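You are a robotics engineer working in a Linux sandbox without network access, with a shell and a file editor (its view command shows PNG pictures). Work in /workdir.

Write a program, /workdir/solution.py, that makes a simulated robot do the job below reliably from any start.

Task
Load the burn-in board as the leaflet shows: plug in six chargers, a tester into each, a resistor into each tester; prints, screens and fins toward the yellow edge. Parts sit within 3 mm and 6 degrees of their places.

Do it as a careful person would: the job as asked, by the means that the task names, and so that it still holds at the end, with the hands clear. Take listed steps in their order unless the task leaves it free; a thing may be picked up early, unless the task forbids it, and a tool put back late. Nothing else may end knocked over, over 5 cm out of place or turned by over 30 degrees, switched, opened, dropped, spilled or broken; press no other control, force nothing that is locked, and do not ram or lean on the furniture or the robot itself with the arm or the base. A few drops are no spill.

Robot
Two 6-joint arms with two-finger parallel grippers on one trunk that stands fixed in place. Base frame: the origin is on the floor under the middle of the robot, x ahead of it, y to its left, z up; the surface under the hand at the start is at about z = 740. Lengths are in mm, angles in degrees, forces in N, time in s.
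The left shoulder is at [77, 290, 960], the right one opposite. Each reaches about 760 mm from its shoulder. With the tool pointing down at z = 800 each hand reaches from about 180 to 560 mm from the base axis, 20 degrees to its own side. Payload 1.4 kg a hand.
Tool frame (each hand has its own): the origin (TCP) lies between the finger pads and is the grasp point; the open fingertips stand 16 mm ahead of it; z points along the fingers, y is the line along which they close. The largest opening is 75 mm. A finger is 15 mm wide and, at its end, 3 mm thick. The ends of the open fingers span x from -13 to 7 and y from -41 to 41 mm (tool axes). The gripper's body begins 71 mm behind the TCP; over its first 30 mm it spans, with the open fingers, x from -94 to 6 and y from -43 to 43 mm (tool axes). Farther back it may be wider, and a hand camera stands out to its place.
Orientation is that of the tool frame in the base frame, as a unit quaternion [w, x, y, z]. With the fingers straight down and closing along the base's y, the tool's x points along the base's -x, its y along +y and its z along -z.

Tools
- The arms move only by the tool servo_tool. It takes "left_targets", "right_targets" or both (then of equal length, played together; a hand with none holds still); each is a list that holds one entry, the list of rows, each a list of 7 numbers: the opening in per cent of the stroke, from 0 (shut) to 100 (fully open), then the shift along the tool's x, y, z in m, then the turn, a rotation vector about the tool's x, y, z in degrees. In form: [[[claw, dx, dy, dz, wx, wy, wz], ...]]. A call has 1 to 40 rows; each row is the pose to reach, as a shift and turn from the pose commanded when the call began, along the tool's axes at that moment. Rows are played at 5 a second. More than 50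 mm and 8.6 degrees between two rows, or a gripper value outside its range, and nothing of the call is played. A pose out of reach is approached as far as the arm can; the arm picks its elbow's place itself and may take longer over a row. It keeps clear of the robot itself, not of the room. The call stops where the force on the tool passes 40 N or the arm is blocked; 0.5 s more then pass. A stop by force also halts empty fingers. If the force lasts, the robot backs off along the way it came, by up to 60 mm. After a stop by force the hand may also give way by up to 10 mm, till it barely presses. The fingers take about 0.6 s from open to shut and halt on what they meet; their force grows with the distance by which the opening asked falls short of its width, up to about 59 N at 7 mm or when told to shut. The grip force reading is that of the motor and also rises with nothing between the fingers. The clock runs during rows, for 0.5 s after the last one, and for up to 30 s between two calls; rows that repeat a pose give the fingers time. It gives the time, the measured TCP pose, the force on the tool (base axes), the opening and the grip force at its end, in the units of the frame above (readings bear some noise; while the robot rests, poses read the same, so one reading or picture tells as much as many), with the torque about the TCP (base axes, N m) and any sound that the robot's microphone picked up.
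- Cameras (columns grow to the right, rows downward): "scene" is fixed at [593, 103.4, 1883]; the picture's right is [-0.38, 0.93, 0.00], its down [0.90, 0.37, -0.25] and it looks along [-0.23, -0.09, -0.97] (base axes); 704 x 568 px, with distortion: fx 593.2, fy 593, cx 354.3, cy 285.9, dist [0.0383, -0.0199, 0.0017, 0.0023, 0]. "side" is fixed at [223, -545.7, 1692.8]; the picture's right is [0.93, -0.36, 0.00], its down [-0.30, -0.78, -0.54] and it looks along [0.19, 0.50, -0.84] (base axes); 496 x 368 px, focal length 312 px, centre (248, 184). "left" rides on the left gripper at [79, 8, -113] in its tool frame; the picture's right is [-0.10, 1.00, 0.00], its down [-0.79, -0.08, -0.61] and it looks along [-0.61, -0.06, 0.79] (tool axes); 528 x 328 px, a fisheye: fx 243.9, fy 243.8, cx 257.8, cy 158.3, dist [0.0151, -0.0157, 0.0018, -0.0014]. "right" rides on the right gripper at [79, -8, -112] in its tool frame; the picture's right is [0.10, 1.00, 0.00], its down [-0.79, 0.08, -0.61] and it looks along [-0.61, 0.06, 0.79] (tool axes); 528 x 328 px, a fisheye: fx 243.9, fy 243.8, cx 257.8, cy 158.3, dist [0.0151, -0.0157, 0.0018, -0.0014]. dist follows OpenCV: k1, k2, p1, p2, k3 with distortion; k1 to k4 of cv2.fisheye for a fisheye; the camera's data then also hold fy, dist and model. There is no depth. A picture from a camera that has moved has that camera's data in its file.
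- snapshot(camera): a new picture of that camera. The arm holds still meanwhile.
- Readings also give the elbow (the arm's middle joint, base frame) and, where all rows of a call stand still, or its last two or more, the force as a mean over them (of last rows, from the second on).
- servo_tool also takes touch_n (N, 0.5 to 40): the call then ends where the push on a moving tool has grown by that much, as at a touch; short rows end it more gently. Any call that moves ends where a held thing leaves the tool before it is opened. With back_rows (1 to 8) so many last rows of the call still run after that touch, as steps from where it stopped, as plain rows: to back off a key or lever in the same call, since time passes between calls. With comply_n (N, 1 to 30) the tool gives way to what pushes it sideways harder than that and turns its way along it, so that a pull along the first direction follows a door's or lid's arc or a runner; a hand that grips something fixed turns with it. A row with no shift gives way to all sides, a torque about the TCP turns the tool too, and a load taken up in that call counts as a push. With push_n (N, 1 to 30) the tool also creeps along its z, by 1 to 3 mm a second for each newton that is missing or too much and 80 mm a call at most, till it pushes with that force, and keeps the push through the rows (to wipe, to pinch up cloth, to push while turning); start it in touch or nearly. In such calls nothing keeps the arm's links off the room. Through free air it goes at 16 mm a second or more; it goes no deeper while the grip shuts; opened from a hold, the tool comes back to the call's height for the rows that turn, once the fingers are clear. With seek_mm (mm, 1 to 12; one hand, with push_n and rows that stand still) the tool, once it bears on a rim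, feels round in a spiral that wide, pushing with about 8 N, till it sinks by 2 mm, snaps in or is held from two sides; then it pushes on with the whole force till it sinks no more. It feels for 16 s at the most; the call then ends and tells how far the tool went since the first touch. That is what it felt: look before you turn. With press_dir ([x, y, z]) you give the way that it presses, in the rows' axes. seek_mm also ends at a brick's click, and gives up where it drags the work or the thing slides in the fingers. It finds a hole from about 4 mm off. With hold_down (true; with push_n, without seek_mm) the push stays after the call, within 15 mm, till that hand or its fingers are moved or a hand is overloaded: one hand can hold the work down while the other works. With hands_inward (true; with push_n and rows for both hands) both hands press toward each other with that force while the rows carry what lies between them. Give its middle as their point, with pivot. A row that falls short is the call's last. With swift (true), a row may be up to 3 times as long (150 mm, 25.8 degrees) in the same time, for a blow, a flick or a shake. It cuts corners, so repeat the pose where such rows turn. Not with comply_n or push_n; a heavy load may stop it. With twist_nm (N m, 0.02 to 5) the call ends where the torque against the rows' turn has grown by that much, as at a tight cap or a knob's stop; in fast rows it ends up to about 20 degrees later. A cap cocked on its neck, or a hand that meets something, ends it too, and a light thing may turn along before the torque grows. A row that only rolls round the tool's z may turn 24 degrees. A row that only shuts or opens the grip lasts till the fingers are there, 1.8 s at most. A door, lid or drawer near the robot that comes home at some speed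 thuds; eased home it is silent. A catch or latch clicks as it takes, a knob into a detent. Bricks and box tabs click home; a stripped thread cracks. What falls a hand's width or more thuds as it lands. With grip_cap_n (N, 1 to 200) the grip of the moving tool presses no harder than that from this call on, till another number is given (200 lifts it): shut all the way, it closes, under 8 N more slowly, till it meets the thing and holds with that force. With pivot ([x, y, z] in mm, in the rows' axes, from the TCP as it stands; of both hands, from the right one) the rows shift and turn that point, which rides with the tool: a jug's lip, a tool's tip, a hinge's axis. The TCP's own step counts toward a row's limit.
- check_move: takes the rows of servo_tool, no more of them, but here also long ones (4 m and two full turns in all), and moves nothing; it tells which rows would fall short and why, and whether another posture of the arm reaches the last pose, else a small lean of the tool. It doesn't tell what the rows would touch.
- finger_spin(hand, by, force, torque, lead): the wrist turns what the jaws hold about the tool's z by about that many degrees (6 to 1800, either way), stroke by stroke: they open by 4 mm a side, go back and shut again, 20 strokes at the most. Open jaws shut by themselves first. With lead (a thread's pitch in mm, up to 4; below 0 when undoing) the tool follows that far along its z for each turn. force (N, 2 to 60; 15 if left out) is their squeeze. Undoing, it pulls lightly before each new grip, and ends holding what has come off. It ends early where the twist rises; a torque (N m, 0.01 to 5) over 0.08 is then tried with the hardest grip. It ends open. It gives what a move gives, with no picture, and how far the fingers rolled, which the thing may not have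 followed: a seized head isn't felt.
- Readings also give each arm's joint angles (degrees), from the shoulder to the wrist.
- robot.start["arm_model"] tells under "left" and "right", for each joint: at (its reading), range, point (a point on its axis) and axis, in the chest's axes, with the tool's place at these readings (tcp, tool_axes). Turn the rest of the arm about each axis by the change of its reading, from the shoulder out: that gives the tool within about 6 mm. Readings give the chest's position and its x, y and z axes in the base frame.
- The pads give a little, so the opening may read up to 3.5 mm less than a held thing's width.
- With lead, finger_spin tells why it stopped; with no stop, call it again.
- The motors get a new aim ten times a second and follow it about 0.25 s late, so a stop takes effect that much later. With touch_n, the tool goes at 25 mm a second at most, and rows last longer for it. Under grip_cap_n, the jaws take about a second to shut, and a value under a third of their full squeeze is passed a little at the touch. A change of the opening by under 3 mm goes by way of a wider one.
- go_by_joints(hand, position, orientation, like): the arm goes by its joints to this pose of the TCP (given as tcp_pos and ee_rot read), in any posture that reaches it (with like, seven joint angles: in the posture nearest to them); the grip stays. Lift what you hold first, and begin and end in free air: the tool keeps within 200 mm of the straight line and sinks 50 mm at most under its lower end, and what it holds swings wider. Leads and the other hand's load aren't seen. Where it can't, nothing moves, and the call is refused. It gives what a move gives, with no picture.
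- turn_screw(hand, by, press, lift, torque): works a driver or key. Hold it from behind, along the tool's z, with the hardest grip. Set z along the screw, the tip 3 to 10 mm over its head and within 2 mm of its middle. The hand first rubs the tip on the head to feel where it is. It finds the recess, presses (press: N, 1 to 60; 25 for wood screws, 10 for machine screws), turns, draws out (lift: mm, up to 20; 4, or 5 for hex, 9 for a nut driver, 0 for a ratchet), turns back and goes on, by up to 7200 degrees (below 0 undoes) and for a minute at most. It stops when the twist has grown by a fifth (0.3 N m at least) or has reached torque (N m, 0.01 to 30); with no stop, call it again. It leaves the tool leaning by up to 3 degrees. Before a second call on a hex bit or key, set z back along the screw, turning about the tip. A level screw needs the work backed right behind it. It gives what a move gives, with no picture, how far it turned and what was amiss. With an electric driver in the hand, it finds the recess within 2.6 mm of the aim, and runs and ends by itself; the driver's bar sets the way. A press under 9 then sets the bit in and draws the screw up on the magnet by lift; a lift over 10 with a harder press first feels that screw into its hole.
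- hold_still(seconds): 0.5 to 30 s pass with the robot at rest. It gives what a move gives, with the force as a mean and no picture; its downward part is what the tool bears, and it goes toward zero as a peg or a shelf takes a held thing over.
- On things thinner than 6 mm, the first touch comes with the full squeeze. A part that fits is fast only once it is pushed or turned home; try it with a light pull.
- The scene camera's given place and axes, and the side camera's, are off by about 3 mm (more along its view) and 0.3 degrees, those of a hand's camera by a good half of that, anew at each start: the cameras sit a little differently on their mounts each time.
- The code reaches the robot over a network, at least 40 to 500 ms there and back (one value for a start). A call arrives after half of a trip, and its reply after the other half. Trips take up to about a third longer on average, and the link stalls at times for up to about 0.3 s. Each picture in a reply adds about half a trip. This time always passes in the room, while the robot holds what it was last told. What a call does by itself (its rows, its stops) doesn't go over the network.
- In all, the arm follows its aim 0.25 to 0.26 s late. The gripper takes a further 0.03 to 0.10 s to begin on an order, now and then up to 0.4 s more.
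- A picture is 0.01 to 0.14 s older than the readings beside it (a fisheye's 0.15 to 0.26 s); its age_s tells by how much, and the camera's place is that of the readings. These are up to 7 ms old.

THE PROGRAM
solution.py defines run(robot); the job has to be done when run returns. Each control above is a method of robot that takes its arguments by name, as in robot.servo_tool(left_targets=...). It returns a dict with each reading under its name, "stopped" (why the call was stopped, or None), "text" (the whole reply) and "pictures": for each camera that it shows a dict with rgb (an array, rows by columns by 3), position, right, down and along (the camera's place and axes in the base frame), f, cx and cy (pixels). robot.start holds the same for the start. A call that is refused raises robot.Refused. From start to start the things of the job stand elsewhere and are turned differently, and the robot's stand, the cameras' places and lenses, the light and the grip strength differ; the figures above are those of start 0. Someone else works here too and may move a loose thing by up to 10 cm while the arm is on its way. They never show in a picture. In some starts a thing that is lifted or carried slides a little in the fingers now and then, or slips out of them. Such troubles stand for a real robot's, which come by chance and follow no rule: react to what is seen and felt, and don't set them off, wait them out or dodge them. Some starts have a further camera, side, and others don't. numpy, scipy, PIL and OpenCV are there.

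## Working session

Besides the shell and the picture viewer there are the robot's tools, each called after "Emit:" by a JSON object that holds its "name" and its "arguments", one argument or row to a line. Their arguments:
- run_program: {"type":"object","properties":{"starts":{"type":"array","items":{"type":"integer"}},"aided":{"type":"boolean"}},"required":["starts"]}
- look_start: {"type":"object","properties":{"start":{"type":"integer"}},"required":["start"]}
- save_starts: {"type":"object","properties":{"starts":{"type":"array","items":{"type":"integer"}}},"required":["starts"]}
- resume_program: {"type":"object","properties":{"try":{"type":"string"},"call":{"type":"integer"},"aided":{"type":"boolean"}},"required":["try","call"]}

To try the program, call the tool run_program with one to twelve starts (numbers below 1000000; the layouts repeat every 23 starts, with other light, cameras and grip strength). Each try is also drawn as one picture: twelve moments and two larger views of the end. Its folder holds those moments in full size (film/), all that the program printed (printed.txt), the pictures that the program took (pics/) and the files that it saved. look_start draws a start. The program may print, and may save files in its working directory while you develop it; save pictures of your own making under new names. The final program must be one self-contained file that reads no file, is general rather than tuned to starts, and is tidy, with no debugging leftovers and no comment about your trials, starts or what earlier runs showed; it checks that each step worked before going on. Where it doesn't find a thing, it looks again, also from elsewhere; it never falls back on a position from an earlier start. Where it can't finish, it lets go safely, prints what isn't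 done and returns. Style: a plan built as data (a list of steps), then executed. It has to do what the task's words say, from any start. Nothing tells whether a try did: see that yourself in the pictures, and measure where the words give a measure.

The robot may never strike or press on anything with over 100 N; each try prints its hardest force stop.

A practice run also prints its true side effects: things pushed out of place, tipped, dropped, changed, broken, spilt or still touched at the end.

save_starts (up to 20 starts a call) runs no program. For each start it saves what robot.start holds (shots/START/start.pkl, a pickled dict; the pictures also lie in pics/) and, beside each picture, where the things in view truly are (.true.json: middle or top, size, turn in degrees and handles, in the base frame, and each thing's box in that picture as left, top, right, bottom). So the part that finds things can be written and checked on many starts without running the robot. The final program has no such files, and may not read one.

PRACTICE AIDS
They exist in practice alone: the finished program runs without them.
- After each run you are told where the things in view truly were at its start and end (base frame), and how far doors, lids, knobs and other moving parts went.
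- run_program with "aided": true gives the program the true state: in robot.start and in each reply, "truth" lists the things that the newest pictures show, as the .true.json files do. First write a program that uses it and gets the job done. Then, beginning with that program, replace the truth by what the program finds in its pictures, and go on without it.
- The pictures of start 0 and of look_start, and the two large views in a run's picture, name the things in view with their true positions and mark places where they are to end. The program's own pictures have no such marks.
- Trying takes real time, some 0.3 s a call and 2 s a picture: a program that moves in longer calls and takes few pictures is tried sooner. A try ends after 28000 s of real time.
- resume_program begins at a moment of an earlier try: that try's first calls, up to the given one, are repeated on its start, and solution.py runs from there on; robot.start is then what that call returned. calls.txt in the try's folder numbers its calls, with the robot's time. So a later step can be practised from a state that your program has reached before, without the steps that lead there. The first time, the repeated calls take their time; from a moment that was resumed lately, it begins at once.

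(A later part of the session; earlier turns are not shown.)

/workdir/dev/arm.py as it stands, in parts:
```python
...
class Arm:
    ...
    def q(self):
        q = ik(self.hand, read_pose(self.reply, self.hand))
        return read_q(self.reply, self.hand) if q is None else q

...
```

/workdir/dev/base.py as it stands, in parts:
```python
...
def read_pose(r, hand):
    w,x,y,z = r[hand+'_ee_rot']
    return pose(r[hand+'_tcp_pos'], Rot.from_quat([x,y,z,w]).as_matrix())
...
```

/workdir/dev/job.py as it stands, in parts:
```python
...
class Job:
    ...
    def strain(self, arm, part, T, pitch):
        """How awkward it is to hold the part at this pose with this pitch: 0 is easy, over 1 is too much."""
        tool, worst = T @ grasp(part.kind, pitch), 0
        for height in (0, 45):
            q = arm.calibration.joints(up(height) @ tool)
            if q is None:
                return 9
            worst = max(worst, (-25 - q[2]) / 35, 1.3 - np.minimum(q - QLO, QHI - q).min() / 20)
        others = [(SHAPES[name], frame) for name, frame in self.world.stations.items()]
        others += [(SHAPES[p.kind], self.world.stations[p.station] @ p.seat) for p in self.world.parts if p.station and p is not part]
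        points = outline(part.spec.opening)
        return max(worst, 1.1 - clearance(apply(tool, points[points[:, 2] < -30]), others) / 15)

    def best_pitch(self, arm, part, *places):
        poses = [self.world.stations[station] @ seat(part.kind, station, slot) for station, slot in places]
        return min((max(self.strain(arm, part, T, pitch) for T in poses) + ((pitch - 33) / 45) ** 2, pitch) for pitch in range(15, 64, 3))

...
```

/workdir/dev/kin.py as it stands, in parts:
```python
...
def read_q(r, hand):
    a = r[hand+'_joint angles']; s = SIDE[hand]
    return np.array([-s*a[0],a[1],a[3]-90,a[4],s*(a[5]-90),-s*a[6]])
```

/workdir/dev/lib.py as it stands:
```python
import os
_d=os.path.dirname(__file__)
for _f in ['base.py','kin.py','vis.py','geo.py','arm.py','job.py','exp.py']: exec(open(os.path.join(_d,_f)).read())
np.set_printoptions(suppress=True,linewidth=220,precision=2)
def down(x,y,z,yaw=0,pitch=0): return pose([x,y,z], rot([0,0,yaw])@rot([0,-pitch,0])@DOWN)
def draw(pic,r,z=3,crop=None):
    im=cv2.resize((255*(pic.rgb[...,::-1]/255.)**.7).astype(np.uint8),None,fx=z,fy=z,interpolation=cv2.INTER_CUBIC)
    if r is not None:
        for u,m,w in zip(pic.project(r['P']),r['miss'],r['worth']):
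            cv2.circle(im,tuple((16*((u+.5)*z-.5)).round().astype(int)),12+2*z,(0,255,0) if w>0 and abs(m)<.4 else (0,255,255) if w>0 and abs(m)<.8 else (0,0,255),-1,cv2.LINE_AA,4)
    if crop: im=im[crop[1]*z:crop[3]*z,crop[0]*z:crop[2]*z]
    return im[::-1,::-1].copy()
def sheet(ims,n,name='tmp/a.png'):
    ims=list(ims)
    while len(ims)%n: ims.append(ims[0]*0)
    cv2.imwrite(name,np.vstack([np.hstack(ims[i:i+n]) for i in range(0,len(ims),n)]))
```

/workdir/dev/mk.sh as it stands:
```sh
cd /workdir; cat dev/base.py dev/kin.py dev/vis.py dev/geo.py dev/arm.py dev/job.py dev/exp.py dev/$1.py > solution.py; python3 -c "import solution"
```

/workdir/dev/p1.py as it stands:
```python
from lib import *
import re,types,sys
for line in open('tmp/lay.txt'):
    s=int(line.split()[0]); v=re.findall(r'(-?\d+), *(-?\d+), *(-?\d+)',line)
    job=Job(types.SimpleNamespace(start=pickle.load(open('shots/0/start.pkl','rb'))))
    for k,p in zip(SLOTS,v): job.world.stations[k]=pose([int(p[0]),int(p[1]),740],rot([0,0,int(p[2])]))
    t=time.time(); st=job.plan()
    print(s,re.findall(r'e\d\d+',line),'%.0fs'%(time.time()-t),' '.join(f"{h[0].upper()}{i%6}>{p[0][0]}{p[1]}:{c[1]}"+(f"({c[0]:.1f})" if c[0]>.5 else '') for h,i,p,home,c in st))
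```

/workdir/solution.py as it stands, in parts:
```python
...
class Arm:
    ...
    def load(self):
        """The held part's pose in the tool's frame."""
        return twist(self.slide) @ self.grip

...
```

```bash
cd /workdir && python3 - <<'E'
s=open('dev/job.py').read()
s=s.replace("(-25 - q[2]) / 35,","((-25 - q[2]) / 35) ** 3,").replace("for height in (0, 45):","for height in (0, 40):").replace("((pitch - 33) / 45) ** 2","((pitch - 30) / 40) ** 2")
open('dev/job.py','w').write(s)
E
head -8 tmp/lay.txt > tmp/l8; cp tmp/lay.txt tmp/lay_all.txt; grep '^20 ' tmp/lay.txt >> tmp/l8; cp tmp/l8 tmp/lay.txt; python3 dev/p1.py; sh dev/mk.sh full
```

```text
0 [] 17s L0>b2:42 R0>b5:45 L1>b2:42 R1>b4:45 L2>b3:54 L3>b2:42 L5>b1:39 L4>b0:39 L0>b0:33 L1>b1:36 L2>b2:45 R3>b3:39 R4>b4:33 R5>b5:30 R0>t0:39 L0>b0:36 R1>t0:39 L1>b1:42 R2>b2:51 R3>b3:42 R4>b4:39 R5>b5:33
1 ['e11', 'e11'] 17s L1>b2:45 R1>b5:45 L2>b2:45 R2>b4:45 L0>b2:42 R0>b3:45 L3>b2:45 L4>b1:39 L5>b0:39 L0>b0:33 L1>b1:39 L2>b2:48 R3>b3:39 R4>b4:33 R5>b5:30 R1>t0:39 L1>b0:39 R0>t0:30 L0>b1:42 R2>b2:51 R3>b3:45 R4>b4:39 R5>b5:36
2 [] 14s L0>b2:42 R0>b5:45 L1>b2:42 R1>b4:45 L2>b3:54 L3>b2:42 L5>b1:39 L4>b0:39 L0>b0:33 L1>b1:39 L2>b2:45 R3>b3:39 R4>b4:33 R5>b5:30 R0>t0:39 L0>b0:36 R1>t0:42 L1>b1:42 R2>b2:51 R3>b3:45 R4>b4:51 R5>b5:60(0.9)
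3 ['e13', 'e13', 'e18'] 15s L0>b2:45 R0>b5:45 L1>b2:45 R1>b4:45 L2>b3:57(0.6) L3>b2:45 L4>b1:39 L5>b0:39 L0>b0:33 L1>b1:39 R2>b2:45 R3>b3:39 R4>b4:33 R5>b5:30 R2>t0:39 L2>b0:39 R0>t0:39 L0>b1:42 R1>b2:51 R5>b3:42 R4>b4:45 R3>b5:48
4 [] 16s L0>b1:39 R0>b5:48 L1>b1:39 R1>b4:48 L2>b1:39 R2>b3:48 L3>b2:48 L4>b1:39 L5>b0:39 L0>b0:36 L1>b1:42 R2>b2:39 R3>b3:33 R4>b4:30 R5>b5:30 R0>t0:39 L0>b0:39 R2>b1:51(0.5) R1>b2:45 R3>b3:39 R5>b4:39 R4>b5:33
5 ['e10', 'e13'] 17s L0>b2:45 R0>b5:42 L1>b2:45 R1>b4:42 L2>b2:45 R2>b3:42 L3>b2:45 L5>b1:39 L4>b0:39 L0>b0:33 L1>b1:39 R2>b2:45 R3>b3:36 R4>b4:33 R5>b5:30 R1>t0:39 L1>b0:36 R0>t0:33 L0>b1:42 R2>b2:51 R3>b3:42 R4>b4:39 R5>b5:45
6 ['e10'] 16s L0>b2:42 R0>b5:42 L1>b2:42 R1>b4:42 L2>b3:54 L3>b2:42 L4>b1:39 L5>b0:39 L0>b0:33 L1>b1:36 R2>b2:45 R3>b3:36 R4>b4:33 R5>b5:30 R0>t0:39 L0>b0:36 R2>t0:39 L2>b1:42 R1>b2:45(0.5) R3>b3:42 R4>b4:39 R5>b5:33
7 [] 17s L0>b2:42 R0>b5:42 L1>b2:42 R1>b4:42 L2>b3:54 L3>b2:42 L4>b1:39 L5>b0:39 R5>b5:30 R4>b4:33 R3>b3:36 R2>b2:45 L1>b1:36 L0>b0:33 R0>t1:39 L0>b0:36 R1>t1:39 L1>b1:42 R2>b2:51 R3>b3:42 R5>b4:39 R4>b5:33
20 [] 15s L0>b3:51(1.1) R0>b5:48 L1>b3:51(1.1) R1>b4:48 L2>b3:51(1.1) L3>b2:48 L4>b1:42 L5>b0:39 R5>b5:42 R4>b4:45 R3>b3:54 L2>b2:51 L1>b1:42 L0>b0:39 R0>t3:39 L0>b0:42 R1>t3:39 L1>b1:48 R2>t2:45 L2>b2:54 R3>b3:57(0.6) R4>b4:51 R5>b5:45
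```

Emit:
{"name": "run_program", "arguments": {
  "starts": [0,1]
}}

```text
start 0: the program crashed; ended at 914 s after 627 calls; force stops 0; side effects: burn charger1 is still touched; picture: runs/011_start0/film.png
truly, at the start (base frame, mm): new charger middle [476.0, 425.0, 780.0], turned -105.0 degrees; usb tester middle [507.0, 49.0, 771.0], turned -92.0 degrees; load resistor middle [415.0, -290.0, 771.0], turned -78.0 degrees; new charger middle [458.0, 359.0, 780.0], turned -105.0 degrees; usb tester middle [505.0, -1.0, 771.0], turned -92.0 degrees; load resistor middle [427.0, -343.0, 771.0], turned -78.0 degrees; new charger middle [441.0, 293.0, 780.0], turned -105.0 degrees; usb tester middle [504.0, -51.0, 771.0], turned -92.0 degrees; load resistor middle [439.0, -397.0, 771.0], turned -78.0 degrees; new charger middle [536.0, 409.0, 780.0], turned -105.0 degrees; usb tester middle [502.0, -101.0, 771.0], turned -92.0 degrees; load resistor middle [471.0, -277.0, 771.0], turned -78.0 degrees; new charger middle [518.0, 343.0, 780.0], turned -105.0 degrees; usb tester middle [500.0, -151.0, 771.0], turned -92.0 degrees; load resistor middle [483.0, -331.0, 771.0], turned -78.0 degrees; new charger middle [501.0, 277.0, 780.0], turned -105.0 degrees
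truly, at the end (base frame, mm): new charger middle [590.0, -205.0, 793.0], turned -90.0 degrees; usb tester middle [507.0, 49.0, 771.0], turned -92.0 degrees; load resistor middle [415.0, -290.0, 771.0], turned -78.0 degrees; new charger middle [598.0, 19.0, 812.0], turned -89.0 degrees; usb tester middle [505.0, -1.0, 771.0], turned -92.0 degrees; load resistor middle [427.0, -343.0, 771.0], turned -78.0 degrees; new charger middle [441.0, 293.0, 780.0], turned -105.0 degrees; usb tester middle [504.0, -51.0, 771.0], turned -92.0 degrees; load resistor middle [439.0, -397.0, 771.0], turned -78.0 degrees; new charger middle [536.0, 409.0, 780.0], turned -105.0 degrees; usb tester middle [502.0, -101.0, 771.0], turned -92.0 degrees; load resistor middle [471.0, -277.0, 771.0], turned -78.0 degrees; new charger middle [518.0, 343.0, 780.0], turned -105.0 degrees; usb tester middle [500.0, -151.0, 771.0], turned -92.0 degrees; load resistor middle [483.0, -331.0, 771.0], turned -78.0 degrees; new charger middle [501.0, 277.0, 780.0], turned -105.0 degrees
.1 19.1  0.1 -1.3  2.  -1.2] F [-3.6  0.8  1.6] w 45.5 
  #563 look l board w 0 share 0.95 [-2.9  0.1 -2.5 -0.1 -0.3 -0.1] [1.  0.8]
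    load 0.63 [-0.1  0.1  0.1  0.1  0.5 -0.1]
#563 landed [12.  18.9 -0.  -1.4  1.9 -1.2] F [-9.8  3.2  9. ] w 45.5 
  #576 look l board w 0 share 0.97 [ 2.7 -0.2  2.4  0.   0.2  0.1] [1.  0.9]
    load 0.64 [-0.1  0.1  0.1  0.1  0.5 -0.1]
#576 hover [10.6 16.5  0.3 -1.6  1.6 -0.7] F [-5.7  1.9  1.2] w 45.5 
  #588 look l board w 0 share 0.97 [-0.  -0.1 -0.3  0.1  0.1 -0.1] [1.  0.9]
    load 0.65 [-0.1  0.1  0.1  0.1  0.5 -0.1]
#588 hover [10.6 19.6  0.2 -1.7  1.9 -0.2] F [-9.1  4.8 -0.1] w 45.5 
  #600 look l board w 0 share 0.97 [ 0.2 -0.   0.4 -0.1 -0.1  0. ] [1.  0.9]
    load 0.64 [-0.1  0.1  0.1  0.1  0.6 -0.1]
#600 hover [ 9.7 15.1  0.2 -2.   1.9 -1.6] F [-4.7  0.5  1.5] w 45.5 
  #612 look l board w 0 share 0.97 [-0.4 -0.  -0.6  0.1  0.1  0. ] [1.  0.9]
slid? 0.5660377358490566 0.5471698113207547 [-0.24  0.12  0.38  0.14  0.81 -0.14]
slid? 0.5660377358490566 0.5534591194968553 [-0.31  0.11  0.52  0.09  0.93 -0.19]
    load 0.57 [-0.1  0.1  0.   0.1  0.5 -0.1]
#612 hover [ 8.2 15.8  0.3 -2.2  2.3 -1.4] F [-7.9  3.2  1.2] w 45.5 
  #624 look l board w 0 share 0.97 [ 0.2  0.1  0.2  0.1  0.  -0.1] [1.  0.9]
slid? 0.5660377358490566 0.5660377358490566 [-0.27  0.1   0.46  0.16  0.93 -0.13]
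slid? 0.5660377358490566 0.5660377358490566 [-0.28  0.09  0.48  0.1   0.92 -0.2 ]
    load 0.57 [-0.1  0.1  0.1  0.1  0.6 -0.1]
#624 hover [ 8.2 14.2  0.2 -2.   2.1 -0.9] F [-6.   1.8  1. ] w 45.5 
  #626 look l board w 0 share 0.98 [-3.2 -0.2 -2.5 -0.1 -0.4 -0.1] [1.  0.9]
    load 0.62 [-0.1  0.1  0.1  0.2  0.6 -0.1]
#626 landed [ 9.6 14.1  0.1 -2.   1.9 -1. ] F [-9.9  3.6 10.1] w 45.5 
Traceback (most recent call last):
  File "solution.py", line 1002, in run
    try: main(Spy(robot))
         ~~~~^^^^^^^^^^^^
  File "solution.py", line 1007, in main
    job.todo=steps[k:]; TRACE('step',job,k,s); job.transfer(*s)
                                               ~~~~~~~~~~~~^^^^
  File "solution.py", line 961, in transfer
    self.plug(arm, *place, home)
    ~~~~~~~~~^^^^^^^^^^^^^^^^^^^
  File "solution.py", line 927, in plug
    raise Trouble(f'the {part.kind} does not enter')
<run_path>.Trouble: the charger does not enter

start 1: the program crashed; ended at 112 s after 67 calls; force stops 0; side effects: none; picture: runs/011_start1/film.png
truly, at the start (base frame, mm): new charger middle [365.0, 359.0, 780.0], turned -51.0 degrees; usb tester middle [483.0, 20.0, 771.0], turned -98.0 degrees; load resistor middle [467.0, -324.0, 771.0], turned -119.0 degrees; new charger middle [408.0, 306.0, 780.0], turned -51.0 degrees; usb tester middle [476.0, -29.0, 771.0], turned -98.0 degrees; load resistor middle [440.0, -372.0, 771.0], turned -119.0 degrees; new charger middle [450.0, 253.0, 780.0], turned -51.0 degrees; usb tester middle [469.0, -79.0, 771.0], turned -98.0 degrees; load resistor middle [413.0, -420.0, 771.0], turned -119.0 degrees; new charger middle [413.0, 398.0, 780.0], turned -51.0 degrees; usb tester middle [462.0, -128.0, 771.0], turned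 -98.0 degrees; load resistor middle [518.0, -353.0, 771.0], turned -119.0 degrees; new charger middle [456.0, 345.0, 780.0], turned -51.0 degrees; usb tester middle [455.0, -178.0, 771.0], turned -98.0 degrees; load resistor middle [491.0, -401.0, 771.0], turned -119.0 degrees; new charger middle [498.0, 292.0, 780.0], turned -51.0 degrees
truly, at the end (base frame, mm): new charger middle [365.0, 359.0, 780.0], turned -51.0 degrees; usb tester middle [483.0, 20.0, 771.0], turned -98.0 degrees; load resistor middle [467.0, -324.0, 771.0], turned -119.0 degrees; new charger middle [590.0, 5.0, 805.0], turned -90.0 degrees; usb tester middle [476.0, -29.0, 771.0], turned -98.0 degrees; load resistor middle [440.0, -372.0, 771.0], turned -119.0 degrees; new charger middle [450.0, 253.0, 780.0], turned -51.0 degrees; usb tester middle [469.0, -79.0, 771.0], turned -98.0 degrees; load resistor middle [413.0, -420.0, 771.0], turned -119.0 degrees; new charger middle [413.0, 398.0, 780.0], turned -51.0 degrees; usb tester middle [462.0, -128.0, 771.0], turned -98.0 degrees; load resistor middle [518.0, -353.0, 771.0], turned -119.0 degrees; new charger middle [456.0, 345.0, 780.0], turned -51.0 degrees; usb tester middle [455.0, -178.0, 771.0], turned -98.0 degrees; load resistor middle [491.0, -401.0, 771.0], turned -119.0 degrees; new charger middle [498.0, 292.0, 780.0], turned -51.0 degrees
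 0.1] F [ 2.9 -2.1  0.5] w 45.5 
  #45 look l board w 0 share 0.98 [-0. -0. -0. -0. -0.  0.] [1.]
    load 0.81 [ 0.1 -0.  -0.1 -0.1  0.3 -0. ]
#45 hover [-0.2 -0.8  2.7 -0.1  0.1 -0.3] F [ 1.4 -1.5  0.4] w 45.5 
  #47 look l board w 0 share 0.98 [-0.1  0.2  0.1 -0.   0.  -0.1] [1.]
    load 0.84 [ 0.1 -0.  -0.1 -0.2  0.4  0. ]
#47 hover [ 0.1  0.1  2.7  0.1  0.1 -0.1] F [ 0.5 -0.2 -0.9] w 45.5 
  #49 look l board w 0 share 0.98 [-2.9  0.2 -1.6  0.  -0.3 -0.1] [1.]
    load 0.78 [ 0.1  0.  -0.1 -0.1  0.7  0. ]
#49 landed [-1.   0.3 -6.3  0.3  1.  -0.1] F [-1.7  2.2  6.9] w 45.5 
  #51 look l board w 0 share 0.98 [ 2.7  0.1  1.4 -0.1  0.3  0.1] [1.]
    load 0.76 [ 0.2 -0.  -0.1 -0.1  0.7  0.1]
#51 seated [-0.9  0.3 13.1  0.3  0.9 -0.1] F [ 1.2 -0.5  1.3] w 45.5 
  #55 look l board w 0 share 0.90 [ 1.3 -0.7  1.3  0.1  0.1  0. ] [1.  0.7]
play [ 0.3   0.26  0.12  0.3  -0.23  0.03]
CHECKPOINT s55 call 55
STEP 1 ('right', 1, ('board', 5), True, (np.float64(0.1795053657135321), 45))
pitch 45 0.18
  #58 look r board w 1 share 0.26 [-16.3   6.7  -2.5   0.1 -11.9   4.5] [0.4 0.3]
  #58 look r board w 3 share 0.26 [-16.3   6.7  -2.5   0.1 -11.9   4.5] [0.4 0.3]
LOST
found board [600. -32.   0.] 0.297002
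pitch 45 0.18
  #62 look r board w 1 share 0.96 [-22.1  10.4 -16.9  -3.4  -6.7   4.1] [1. 1.]
  #64 look r board w 1 share 0.92 [ 6.2 -1.1 -1.1 -0.1 -0.2  0.2] [1.  0.7]
#64 above [-4.4 -0.6 35.4  0.3 -0.9 -0.8] F [0.9 1.8 2.6] w 59.0 
  #67 look r board w 0 share 0.17 [-2.5  1.2  2.1  1.3  3.7  2.5] [0.2 0.1]
  #67 look r board w 1 share 0.92 [10.5 -5.2  2.4  0.9  1.3 -0.8] [1.  0.7]
#67 down [-6.2 -3.3 -8.4 -0.8  0.5  0. ] F [-0.8  0.9  3.4] w 59.0 
Traceback (most recent call last):
  File "solution.py", line 1002, in run
    try: main(Spy(robot))
         ~~~~^^^^^^^^^^^^
  File "solution.py", line 1007, in main
    job.todo=steps[k:]; TRACE('step',job,k,s); job.transfer(*s)
                                               ~~~~~~~~~~~~^^^^
  File "solution.py", line 955, in transfer
    self.pick(arm, part, pitch)
    ~~~~~~~~~^^^^^^^^^^^^^^^^^^
  File "solution.py", line 878, in pick
    arm.move(goal())
    ~~~~~~~~^^^^^^^^
  File "solution.py", line 621, in move
    raise Trouble('a pose is out of reach')
<run_path>.Trouble: a pose is out of reach
```

```bash
cd /workdir; grep -v "    load" runs/011_start0/printed.txt | head -90 | cut -c1-120; echo; grep -v "    load" runs/011_start1/printed.txt | head -24| cut -c1-120
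```

```text
fingers (array([ 0.2,  1. , -2.4, -0.1,  0. ,  0.1]), array([76]), array([80]))
fingers (array([-0. ,  1.7,  2. , -0.2,  0. ,  0.1]), array([73]), array([80]))
found board [592. -28.   1.] 0.29572067
found chargers [488. 352. -15.] 0.25214803
found testers [504. -76.  -2.] 0.34753352
found resistors [ 456. -336.   13.] 0.3316093
CHECKPOINT s5 call 5
STEP 0 ('left', 0, ('board', 2), False, (np.float64(0.12407251421846452), 42))
pitch 42 0.12
  #7 look l chargers w 1 share 0.97 [ 2.6 -1.7 10.1  3.9  1.7  5.5] [0.8 1.  1.  1.  1.  0.9 1. ]
  #9 look l chargers w 0 share 0.94 [-0.7 -0.8  0.4 -0.2  0.3  0. ] [0.9 0.9 1.  1.  1.  0.8 0.9]
#9 above [-0.9  0.9 38.6 -0.   0.1  0.1] F [-0.6  2.7  3.6] w 58.9 
  #11 look l chargers w 0 share 0.89 [-0.7 -0.4  0.3  0.1  0.   0.1] [1.  0.9 1.  0.9 0.8 0.6 0.7]
#11 down [ 0.1  1.2  1.9 -0.1  0.2 -0. ] F [0.  1.5 4.4] w 58.9 
  #15 look l chargers w 0 share 0.87 [ 0.4 -1.4  0.7  0.1  0.1 -0. ] [1.  0.9 0.9 0.9 0.8 0.7 0.7]
#15 shut [ 0.2  0.   1.8 -0.6  0.2 -0.3] F [-0.8 -0.3  0.7] w 45.5 
  #18 look l board w 1 share 0.98 [-9.6 17.5  6.3 -2.1  1.9  2.8] [1.]
slid? 0.5822784810126582 0.5605095541401274 [-0.85  0.13 -0.62 -0.63 -5.85  0.02]
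slid? 0.5822784810126582 0.5477707006369427 [-0.72  0.08 -0.88 -0.47 -6.05  0.21]
  #20 look l board w 0 share 0.99 [-2.3  2.3  1.5 -0.1 -0.4 -0.2] [1.]
  #27 look l board w 0 share 0.99 [ 1.9 -0.5  0.2 -0.   0.1  0.2] [1.]
#27 hover [-0.7 -0.2  3.2 -0.6  0.1 -0.5] F [ 1.6 -0.3 -0.6] w 45.5 
  #30 look l board w 0 share 0.98 [-0.1  0.1 -0.1 -0.1  0.1 -0. ] [1.]
#30 hover [ 0.  -0.1  3.5 -0.5 -0.2 -0.4] F [-0.2  0.7 -1.3] w 45.5 
  #32 look l board w 0 share 0.98 [-2.7 -0.1 -2.1  0.2 -0.3  0. ] [1.]
#32 landed [-0.6  0.3 -6.1 -0.   0.6 -0.3] F [-2.3  1.2  7.1] w 45.5 
  #34 look l board w 0 share 0.98 [ 2.6  0.2  1.6 -0.1  0.2  0. ] [1.]
#34 seated [-0.4  0.3 13.3 -0.1  0.4 -0.3] F [-0.7  0.5  0.7] w 45.5 
  #38 look l board w 0 share 0.89 [2.1 0.1 2.2 0.  0.2 0. ] [1.  0.6]
play [-0.04  0.19 -0.01 -0.34  0.33  0.  ]
CHECKPOINT s38 call 38
STEP 1 ('right', 0, ('board', 5), True, (np.float64(0.15372360631069173), 45))
pitch 45 0.15
  #41 look r board w 1 share 0.96 [-1.4 -3.2  6.3  1.5  1.2  4.5] [1.  0.9]
  #43 look r board w 0 share 0.72 [ 2.8 -0.3  2.2 -0.3  0.2  0. ] [1.  0.2]
LOST
found board [592. -28.  -1.] 0.27286327
pitch 45 0.16
  #47 look r board w 1 share 0.93 [-3.   1.7  2.   1.9 -0.1  1.6] [1.  0.8]
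  #49 look r board w 0 share 0.88 [ 0.1  3.4 -1.3 -0.2 -0.   0.1] [1.  0.6]
#49 above [-2.4  0.5 34.1 -0.   0.3  0.1] F [0.1 1.1 2.6] w 58.9 
  #51 look r board w 0 share 0.89 [-0.4  0.4 -0.3 -0.   0.1 -0. ] [1.  0.6]
#51 down [-0.6  2.2 -1.8 -0.1  0.6 -0. ] F [1.1 3.2 3. ] w 58.9 
  #57 look r board w 0 share 0.91 [ 0.6 -1.   1.2  0.1  0.1  0.1] [1.  0.7]
#57 shut [ 0.1  0.3 -1.8 -2.3  0.2 -1.2] F [-0.3  0.2  0.2] w 45.8 
  #60 look r board w 1 share 0.97 [-0.4  0.1  0.5 -0.1  0.4  0.8] [1.]
  #62 look r board w 0 share 0.97 [-2.4  1.1 -1.5  0.1 -0.3  0.1] [1.]
  #74 look r board w 0 share 0.96 [ 0.7 -0.8  0.6 -0.1  0.1 -0.1] [1.]
#74 hover [-1.  -0.5  6.8 -0.4 -0.2  0. ] F [2.9 0.2 1.1] w 45.6 
  #80 look r board w 0 share 0.97 [ 0.1  0.5 -0.2 -0.1  0.  -0.1] [1.]
#80 hover [-0.2  0.7  7.  -0.2 -0.5  0.3] F [-2.1 -1.2  0. ] w 45.6 
  #82 look r board w 0 share 0.97 [-0.1 -0.4 -0.1  0.1 -0.1 -0. ] [1.]
#82 hover [ 0.  -0.4  7.2 -0.4 -0.5  0. ] F [-1.3  0.2 -0.8] w 45.6 
  #84 look r board w 0 share 0.98 [-2.4 -0.3 -1.1  0.1 -0.3  0.1] [1.]
#84 landed [-0.3  0.1 -5.2 -0.5  0.6  0. ] F [-1.5 -1.   6.3] w 45.6 
#85 press 14 [ -1.6   0.3 -14.4  -0.5   0.8   0.2] F [ 3.2  1.5 11.4] w 45.6 
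#86 press 21 [ -4.4   0.3 -20.4  -0.6   1.2   0.5] F [-3.3  0.3 20.9] w 45.6 
STOP stopped in row 4 (right hand): the arm was blocked; the commanded pose is now the measured one
#87 press 25 [  0.    0.2 -17.8  -0.6  -0.2   0.4] F [-2.7 -0.3  3.1] w 45.6 snap
  #89 look r board w 0 share 0.97 [ 1.4  0.1  0.4 -0.   0.2 -0.1] [1.]
#89 seated [-1.4  0.   1.  -0.8  0.9  0.4] F [-2.1 -0.5  3.6] w 45.6 
  #93 look r board w 0 share 0.90 [ 1.6  0.3  1.5 -0.1  0.3 -0. ] [1.  0.8]
play [ 0.18  0.18  0.16 -1.04  0.84 -0.2 ]
CHECKPOINT s93 call 93
STEP 2 ('left', 1, ('board', 2), False, (np.float64(0.12407251421846452), 42))
pitch 39 0.1
  #96 look l chargers w 1 share 0.99 [ 2.2  1.4  0.8 -0.2 -0.1  0.3] [0.8 1.  1.  1.  1.  1. ]
  #98 look l chargers w 0 share 0.94 [ 0.  -0.1  0.  -0.   0.4  0.1] [0.9 0.9 1.  1.  1.  0.8]
#98 above [ 0.1  5.6 38.1  0.5 -0.2  0.5] F [0.  1.  2.5] w 59.5 
  #105 look l chargers w 0 share 0.87 [-0.6 -0.7 -0.2  0.3  0.  -0. ] [1.  0.8 1.  0.9 0.8 0.4]
#105 down [ 0.1  6.7  1.5  0.6 -0.1  0.4] F [-0.9  2.6  4.1] w 59.5 
  #118 look l chargers w 0 share 0.87 [-0.2 -3.2  1.5 -0.   0.1 -0. ] [1.  0.8 1.  0.9 0.7 0.7]
#118 shut [ 1.6  0.4  5.  -2.1 -3.  -1.9] F [-1.1 -1.   0.7] w 45.9 
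  #121 look l board w 1 share 0.97 [-7.   0.1  5.7  0.7 -0.2  1. ] [1. 1.]
  #123 look l board w 0 share 0.97 [-0.1 -1.7 -0.6  0.2 -0.   0.2] [1.  0.9]
slid? 0.5284090909090909 0.5314285714285715 [ 0.1   0.04  0.02  0.03  0.43 -0.09]
slid? 0.5284090909090909 0.5314285714285715 [ 0.09  0.04  0.03 -0.01  0.41 -0.14]
  #135 look l board w 0 share 0.97 [ 0.5 -0.8 -0.2  0.   0.3 -0.1] [1.  0.9]
slid? 0.5113636363636364 0.4971751412429379 [ 0.02  0.01  0.22  0.25  0.77 -0.08]
slid? 0.5113636363636364 0.5142857142857142 [ 0.06  0.03  0.13  0.09  0.76 -0.2 ]
#135 hover [ 5.   7.4 -0.1 -2.3  2.  -1.5] F [-6.3  2.3  1.1] w 45.8 
  #147 look l board w 0 share 0.97 [ 0.2 -0.2  0.2  0.   0.1  0.1] [1.  0.9]
slid? 0.5314285714285715 0.5371428571428571 [ 0.13  0.04 -0.17  0.24  0.19 -0.27]
slid? 0.5314285714285715 0.5485714285714286 [ 0.2   0.02 -0.35  0.39  0.03 -0.2 ]
#147 hover [ 9.4 15.8 -0.1 -1.8  1.6 -0.8] F [-4.7  2.3  1.2] w 45.8 
  #159 look l board w 0 share 0.97 [-0.5  0.1 -0.2  0.  -0.  -0. ] [1.  0.9]
slid? 0.5485714285714286 0.5485714285714286 [ 0.14  0.01 -0.09  0.53  0.43 -0.03]
slid? 0.5485714285714286 0.5485714285714286 [ 0.11 -0.02 -0.03  0.68  0.49  0.05]
#159 hover [ 7.2 16.1 -0.1 -1.5  2.4 -1.8] F [-10.2   4.5  -0.9] w 45.6 
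  #171 look l board w 0 share 0.97 [ 0.  -0.4 -0.   0.1 -0.  -0. ] [1.  0.9]

fingers (array([-1. ,  1. ,  4.1, -0.1, -0.1, -0.1]), array([64]), array([80]))
fingers (array([-0.4,  1.4,  0.2, -0.1, -0. ,  0.1]), array([74]), array([80]))
found board [600. -32.   0.] 0.28786173
found chargers [440. 324.  39.] 0.2572914
found testers [ 476. -104.   -8.] 0.32100767
found resistors [ 476. -388.  -29.] 0.31686157
CHECKPOINT s5 call 5
STEP 0 ('left', 1, ('board', 2), False, (np.float64(0.16153015331939186), 45))
pitch 45 0.16
  #7 look l chargers w 1 share 0.97 [-2.6 -3.6  6.6 -2.4  0.   2.8] [1.  1.  1.  1.  0.9 1.  1. ]
  #9 look l chargers w 0 share 0.96 [ 1.5  0.9 -1.2 -0.4  0.3  0.4] [0.9 1.  1.  1.  0.9 1.  1. ]
#9 above [-4.5  4.8 36.9  1.5  0.5  0.1] F [-0.4 -0.8  2.6] w 59.0 
  #13 look l chargers w 0 share 0.83 [-3.  -2.9 -0.4  0.6 -0.4 -0.5] [0.9 0.9 0.8 0.9 0.6 0.7 0.5]
#13 down [ 1.5 -2.3  3.7 -0.6 -0.3  0.1] F [ 0.6 -1.8  5.2] w 59.0 
  #18 look l chargers w 0 share 0.88 [-0.2  0.4  0.4 -0.  -0.2 -0.2] [1.  0.9 0.9 0.9 0.6 0.7 0.8]
#18 shut [ 0.3 -0.1  2.1 -0.2 -1.   0.2] F [ 0.1 -0.5  0.3] w 45.5 
  #21 look l board w 1 share 1.00 [-9.1  1.   5.2 -1.3  0.4 -0. ] [1.]
  #23 look l board w 0 share 0.98 [ 4.5 -0.2 -2.5 -0.3  0.8  0.6] [1.]
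  #34 look l board w 0 share 0.99 [-1.5 -0.3  2.   0.3 -0.3 -0.1] [1.]
#34 hover [ 2.5 -0.2  5.2 -0.1 -0.9  0.1] F [ 2.9 -2.1  0.5] w 45.5 
  #45 look l board w 0 share 0.98 [-0. -0. -0. -0. -0.  0.] [1.]
#45 hover [-0.2 -0.8  2.7 -0.1  0.1 -0.3] F [ 1.4 -1.5  0.4] w 45.5 
  #47 look l board w 0 share 0.98 [-0.1  0.2  0.1 -0.   0.  -0.1] [1.]
#47 hover [ 0.1  0.1  2.7  0.1  0.1 -0.1] F [ 0.5 -0.2 -0.9] w 45.5 
```

```bash
cd /workdir && cat > dev/c.py <<'E'
# usage: c.py run from to : readings per call
from lib import *
import sys,glob
LOG,_=pickle.load(open(glob.glob(f'runs/{sys.argv[1]}*/log.pkl')[0],'rb')); last={}
for n,name,kw,r in LOG:
    if name!='servo_tool': continue
    h='left' if 'left_targets' in kw else 'right'; T=read_pose(r,h); q=read_q(r,h); rows=np.array(kw[h+'_targets'][0])
    if int(sys.argv[2])<=n<=int(sys.argv[3]) and h in last: print(n,h[0],len(rows),'q',q,'dp',(T-last[h])[:3,3],'F',r[h+'_ft_force'],'r0-rN',(rows[0]-rows[-1])[4:],r['stopped'] or '')
    last[h]=T
E
python3 dev/c.py 011_start0 94 146; python3 dev/c.py 011_start1 22 67
```

```text
94 r 15 q [-35.5  -6.3  19.4  64.3   9.1 -41.4] dp [-307.3 -250.7  133.2] F [-1.5, 3.2, -4.4] r0-rN [  6.62 -26.03   0.04] 
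95 l 9 q [ 15.5   5.7  36.5   8.3 -15.7  17.4] dp [172.6 -79.8 -91.9] F [-0.9, 0.9, 4.3] r0-rN [-12.83  23.92 -11.93] 
97 l 3 q [ 14.4  13.4  38.9  -2.2 -15.7  16. ] dp [ 12.7  -5.3 -42.1] F [0.0, 1.0, 2.5] r0-rN [-0.74 -0.11  0.25] 
99 l 3 q [ 14.8  13.4  38.9  -2.1 -16.2  16.1] dp [-0.3  1.1  0.2] F [-2.2, -0.4, 0.9] r0-rN [ 4.62  1.89 -1.01] 
100 l 3 q [ 14.9  13.4  38.8  -2.1 -16.7  16.2] dp [ 0.3 -0.6  0.1] F [-2.9, -2.4, 0.6] r0-rN [ 5.05  2.   -1.1 ] 
101 l 3 q [ 14.9  13.4  38.8  -1.6 -17.   16.2] dp [-1.9 -1.4 -0.4] F [-2.5, -1.7, 0.4] r0-rN [ 5.37  2.33 -1.27] 
102 l 3 q [ 15.   13.4  38.8  -1.5 -17.7  16.2] dp [ 0.2 -1.1  0.2] F [-0.1, -0.4, -0.4] r0-rN [ 4.5  -1.31 -0.02] 
103 l 3 q [ 15.   13.4  38.8  -1.5 -18.2  16.2] dp [ 0.  -1.1  0.4] F [-0.8, -1.5, 1.1] r0-rN [ 4.64 -1.35  0.  ] 
104 l 5 q [ 14.6  19.6  41.6 -11.1 -15.3  16. ] dp [  1.8   5.  -37.4] F [-0.9, 2.6, 4.1] r0-rN [ 1.   -0.49 -0.32] 
106 l 3 q [ 14.9  19.5  41.5 -10.6 -15.9  16.1] dp [-1.3  1.  -0.1] F [-1.0, -1.4, 1.6] r0-rN [ 5.86  2.44 -1.22] 
107 l 3 q [ 15.   19.5  41.5 -10.5 -16.2  16.1] dp [ 0.2 -0.6  0.2] F [-2.2, -2.3, 0.0] r0-rN [ 5.99  1.94 -1.18] 
108 l 3 q [ 15.2  19.5  41.5 -10.  -16.7  16.2] dp [-1.9 -0.6 -0.9] F [-1.4, -1.4, 1.1] r0-rN [ 6.09  2.27 -1.32] 
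109 l 3 q [ 15.2  19.5  41.5 -10.  -17.2  16.2] dp [-0.1 -0.7  0.3] F [-1.7, -2.0, 0.7] r0-rN [ 5.01 -1.46 -0.02] 
110 l 3 q [ 15.3  19.6  41.5 -11.  -17.8  16.2] dp [ 3.7 -0.5  2.4] F [-2.7, -1.5, 0.8] r0-rN [ 4.13 -4.48  1.12] 
111 l 3 q [ 15.7  19.6  41.4 -10.4 -18.5  16.3] dp [-1.7  0.4 -0.6] F [-1.2, -0.8, 1.1] r0-rN [ 6.27  2.86 -1.6 ] 
112 l 3 q [ 16.   19.6  41.4  -9.8 -19.3  16.3] dp [-2.4 -0.6 -0.7] F [-2.2, -0.3, 1.6] r0-rN [ 6.08  2.17 -1.47] 
113 l 3 q [ 16.2  19.6  41.4 -10.8 -20.   16.4] dp [4.  0.2 2.6] F [-1.8, -3.1, -0.1] r0-rN [ 4.13 -4.44  1.2 ] 
114 l 3 q [ 16.3  19.6  41.3  -9.6 -20.5  16.4] dp [-4.1 -1.7 -2.1] F [-1.9, -1.5, 0.3] r0-rN [ 6.25  2.76 -1.77] 
115 l 3 q [ 16.4  19.6  41.3 -10.8 -20.9  16.4] dp [4.3 0.5 2.9] F [-0.6, -0.9, 0.6] r0-rN [ 4.16 -4.36  1.22] 
116 l 1 q [ 16.7  19.6  41.3 -10.8 -21.   16.4] dp [-0.4  1.6 -0.1] F [-3.0, -1.9, -0.2] r0-rN [0. 0. 0.] 
117 l 2 q [ 16.7  19.6  41.3 -10.8 -21.2  16.4] dp [ 0.2 -0.4  0.2] F [-1.1, -1.0, 0.7] r0-rN [-0.  0.  0.] 
119 l 6 q [ 16.5  13.2  37.9  -0.8 -20.7  16.2] dp [ 0.4  0.5 40. ] F [0.9, -0.8, -5.5] r0-rN [-0.11 -0.12  0.02] 
120 l 16 q [-34.   46.6 -28.1  28.8  20.9 -32.4] dp [ 120.6 -371.4   63.5] F [-12.5, 9.5, -3.4] r0-rN [ 7.51  1.81 12.74] 
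122 l 3 q [-33.2  53.2 -26.6  22.4  20.9 -33.3] dp [ 11.5   2.9 -62.7] F [0.2, -1.2, 2.0] r0-rN [-0.06 -0.23  0.89] 
124 l 3 q [-33.3  52.8 -24.1  18.3  21.1 -33.4] dp [ 2.3 -3.2 -3. ] F [11.1, -7.0, -0.7] r0-rN [-0.71  0.81  0.53] 
125 l 4 q [-33.   52.8 -23.5  17.8  20.7 -33.2] dp [ 0.8  3.  -2.3] F [-11.4, 6.0, -1.3] r0-rN [ 2.19  2.05 -0.41] 
126 l 3 q [-32.8  52.8 -23.6  17.9  20.2 -33.2] dp [0.5 0.7 0.1] F [-10.2, 4.9, -0.4] r0-rN [2.25 6.1  1.26] 
127 l 3 q [-32.6  52.8 -23.6  17.9  19.8 -33. ] dp [ 0.6  0.4 -0.2] F [-6.6, 3.5, 0.5] r0-rN [2.2  6.18 1.27] 
128 l 3 q [-32.4  52.8 -23.7  17.9  19.2 -33. ] dp [0.4 0.5 0.1] F [-8.4, 3.9, 0.9] r0-rN [2.15 6.26 1.26] 
129 l 3 q [-32.1  52.8 -23.8  18.1  18.5 -33. ] dp [0.8 0.6 0. ] F [-6.4, 2.6, 1.5] r0-rN [2.13 6.31 1.24] 
130 l 3 q [-31.9  52.8 -23.8  18.1  18.  -32.9] dp [ 0.4  0.5 -0.2] F [-8.7, 3.8, 0.5] r0-rN [2.06 6.43 1.23] 
131 l 3 q [-31.8  52.8 -23.8  18.1  17.7 -32.9] dp [0.3 0.4 0.4] F [-6.4, 3.0, 0.9] r0-rN [2.   6.51 1.23] 
132 l 3 q [-31.6  52.8 -23.9  18.1  17.2 -32.8] dp [0.5 0.5 0. ] F [-6.2, 3.5, 0.9] r0-rN [2.01 6.5  1.19] 
133 l 3 q [-31.4  52.8 -23.9  18.   16.7 -32.7] dp [0.6 0.2 0. ] F [-3.8, 1.8, 2.0] r0-rN [1.99 6.56 1.17] 
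134 l 3 q [-31.3  52.7 -23.9  18.   16.4 -32.7] dp [0.2 0.3 0. ] F [-6.3, 2.3, 1.1] r0-rN [1.9  6.69 1.17] 
136 l 4 q [-33.   52.7 -23.4  17.3  22.3 -33.1] dp [-1.2 -0.5  2.1] F [13.0, -7.0, -0.4] r0-rN [ 2.25  0.34 -0.73] 
137 l 4 q [-32.5  52.7 -23.3  17.7  21.8 -33. ] dp [-0.2  3.5 -2.3] F [-5.1, 2.5, 1.2] r0-rN [1.54 3.06 0.3 ] 
138 l 3 q [-32.4  52.7 -23.3  17.7  21.3 -32.9] dp [ 0.4  0.6 -0.3] F [-8.8, 4.5, 0.9] r0-rN [2.33 6.01 1.29] 
139 l 3 q [-32.2  52.7 -23.3  17.7  20.9 -32.8] dp [0.6 0.5 0. ] F [-9.0, 3.9, 0.6] r0-rN [2.28 6.08 1.32] 
140 l 3 q [-31.9  52.7 -23.4  17.8  20.1 -32.7] dp [0.8 0.8 0.1] F [-2.3, 0.9, 1.1] r0-rN [2.26 6.12 1.3 ] 
141 l 3 q [-31.7  52.6 -23.4  17.8  19.6 -32.6] dp [ 0.3  0.6 -0.2] F [-9.6, 5.6, 0.1] r0-rN [2.21 6.22 1.3 ] 
142 l 3 q [-31.5  52.6 -23.4  17.8  19.1 -32.6] dp [0.6 0.6 0.4] F [-8.6, 4.6, 0.6] r0-rN [2.22 6.22 1.25] 
143 l 3 q [-31.3  52.6 -23.5  17.9  18.6 -32.5] dp [ 0.8  0.4 -0.1] F [-7.9, 3.2, 1.2] r0-rN [2.24 6.2  1.2 ] 
144 l 3 q [-31.1  52.6 -23.5  17.9  18.  -32.4] dp [0.3 0.5 0. ] F [-10.0, 4.3, 0.9] r0-rN [2.12 6.4  1.24] 
145 l 3 q [-30.9  52.6 -23.6  17.9  17.5 -32.3] dp [0.5 0.7 0.3] F [-4.9, 1.5, 1.3] r0-rN [2.15 6.35 1.17] 
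146 l 3 q [-30.7  52.6 -23.6  17.9  17.  -32.2] dp [0.4 0.4 0.2] F [-4.7, 2.3, 1.2] r0-rN [2.16 6.35 1.13] 
22 l 3 q [-33.7  52.1 -23.4  20.4  20.9 -27.1] dp [  4.5   3.1 -54.5] F [2.5, -2.9, 3.2] r0-rN [-0.56  0.58 -0.05] 
24 l 3 q [-33.4  53.  -22.   16.6  21.  -27.1] dp [ 5.8 -0.5 -8.8] F [-1.8, 0.6, 2.4] r0-rN [-0.4   1.21  0.68] 
25 l 3 q [-33.5  52.9 -22.   15.8  21.5 -27.1] dp [ 2.5 -1.4  3. ] F [-1.4, 1.7, -0.9] r0-rN [-0.6  -4.35 -1.51] 
26 l 3 q [-33.5  52.9 -22.   15.6  21.5 -27.1] dp [ 0.4 -0.9  0.6] F [-1.0, -0.3, -1.2] r0-rN [ 1.51 -2.95 -1.29] 
27 l 3 q [-33.6  52.9 -22.   15.3  21.7 -27.1] dp [ 0.7 -0.7  1. ] F [2.4, -1.2, -0.7] r0-rN [-0.84 -3.97 -1.33] 
28 l 3 q [-33.6  52.9 -22.   15.3  22.1 -27.1] dp [0.4 0.8 0.4] F [0.4, -0.2, -0.5] r0-rN [-1.15 -3.79 -1.22] 
29 l 3 q [-33.6  52.9 -22.   15.2  21.7 -27.1] dp [ 0.2 -0.3 -0.2] F [0.2, -0.9, -1.1] r0-rN [ 3.51 -1.75 -1.19] 
30 l 3 q [-33.5  52.9 -22.   15.   21.7 -27.1] dp [ 0.8 -0.1  0.2] F [3.3, -2.3, -0.1] r0-rN [ 1.35 -2.65 -1.2 ] 
31 l 3 q [-33.5  52.9 -22.   15.4  21.4 -27.1] dp [-1.6  0.3 -1.1] F [-1.9, 1.3, -0.2] r0-rN [1.11 2.97 0.8 ] 
32 l 3 q [-33.6  52.9 -22.   15.2  21.6 -27.1] dp [0.4 0.  0.3] F [-1.0, 1.4, -0.3] r0-rN [-0.81 -4.08 -1.37] 
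33 l 3 q [-33.5  52.9 -22.   15.   21.6 -27.1] dp [ 0.8 -0.2  0.5] F [2.9, -2.1, 0.5] r0-rN [ 1.52 -2.97 -1.31] 
35 l 3 q [-33.4  52.9 -21.9  16.3  21.  -27.1] dp [-4.2  1.7 -3.4] F [-3.3, 2.3, -0.2] r0-rN [0.89 3.92 1.15] 
36 l 3 q [-33.5  52.9 -22.   15.5  21.2 -27. ] dp [ 2.5 -1.5  1.7] F [0.6, -0.4, -0.5] r0-rN [-0.48 -4.49 -1.53] 
37 l 3 q [-33.5  52.9 -21.9  16.   21.2 -27.1] dp [-1.8  0.9 -1.2] F [-1.1, 0.3, -0.4] r0-rN [-0.99  1.93  0.84] 
38 l 3 q [-33.5  52.9 -22.   16.   21.4 -27.1] dp [0.3 0.3 0.2] F [0.1, -0.1, 0.3] r0-rN [-0.66 -4.02 -1.34] 
39 l 3 q [-33.5  52.9 -22.   15.7  21.  -27. ] dp [ 0.8 -1.1  0.5] F [2.8, -2.7, -0.3] r0-rN [ 3.5  -2.11 -1.27] 
40 l 3 q [-33.5  52.9 -21.9  16.   21.  -27. ] dp [-1.   0.8 -0.8] F [-2.0, 1.7, -0.1] r0-rN [-2.85  0.4   0.67] 
41 l 3 q [-33.5  52.9 -21.9  15.6  21.1 -27. ] dp [ 1.3 -0.7  1.2] F [0.3, -0.5, -0.8] r0-rN [-0.58 -4.1  -1.38] 
42 l 3 q [-33.4  52.9 -21.9  15.6  21.1 -27. ] dp [ 0.1  0.3 -0.2] F [-0.4, 0.0, -0.3] r0-rN [-0.72  1.4   0.61] 
43 l 3 q [-33.4  52.9 -21.9  16.   20.8 -27. ] dp [-1.5 -0.2 -1.2] F [-1.5, 1.5, -0.1] r0-rN [0.94 2.53 0.66] 
44 l 3 q [-33.5  52.9 -21.9  15.7  21.1 -27.1] dp [ 0.8 -0.3  0.7] F [1.4, -1.5, 0.4] r0-rN [-1.03 -4.17 -1.32] 
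46 l 3 q [-33.5  52.9 -21.9  15.7  21.3 -27.1] dp [0.1 0.4 0. ] F [0.5, -0.2, -0.9] r0-rN [-2.54 -1.3  -0.01] 
48 l 8 q [-33.5  54.1 -21.8  15.3  21.1 -27.1] dp [ -1.6   0.2 -12.2] F [-1.7, 2.2, 6.9] r0-rN [ 2.13 -5.44 -2.21] 
50 l 2 q [-33.5  53.9 -21.9  15.3  21.2 -27.1] dp [ 0.9 -0.1  2.9] F [1.2, -0.5, 1.3] r0-rN [-1.27  2.97  1.3 ] 
52 l 1 q [-33.5  53.9 -21.8  15.2  21.3 -27.1] dp [0.1 0.2 0.1] F [-1.2, 0.1, -0.4] r0-rN [0. 0. 0.] 
53 l 2 q [-33.5  53.9 -21.8  15.3  21.3 -27.1] dp [0. 0. 0.] F [1.0, 0.6, 0.1] r0-rN [0. 0. 0.] 
54 l 5 q [-33.5  51.2 -26.3  22.5  21.2 -27.1] dp [ 0.   0.2 39.9] F [-1.4, 1.2, -5.5] r0-rN [ 0.02 -0.08 -0.03] 
56 l 18 q [ 36.8  -9.2  21.2  64.  -11.7  32.8] dp [-318.3  441.9  109. ] F [-3.9, -3.4, -4.8] r0-rN [  0.77 -28.85   0.18] 
59 r 19 q [-35.8  -6.7  19.7  64.3   8.7 -34. ] dp [-324.5 -458.9   79.8] F [-4.5, 4.3, -4.9] r0-rN [  0.28 -30.94   0.7 ] 
61 r 19 q [ 34.3  56.1 -42.4  35.1 -23.2  25.5] dp [324.9 458.2 -76.5] F [-2.9, -3.3, 2.0] r0-rN [-0.96 28.57  0.79] 
63 r 4 q [ 33.5  67.8 -53.9  44.  -23.8  25. ] dp [ -1.5 -14.4 -64.1] F [0.9, 1.8, 2.6] r0-rN [-3.23 -5.45  2.85] 
65 r 3 q [ 33.5  68.6 -55.5  44.3 -24.6  25. ] dp [3.4 0.4 1.2] F [4.5, 4.7, 1.0] r0-rN [ 1.71 -4.42  1.72] 
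66 r 5 q [ 33.3  71.8 -54.5  40.9 -22.9  24.2] dp [  0.2   2.1 -35.6] F [-0.8, 0.9, 3.4] r0-rN [ 0.97 -0.6   0.44] 
```

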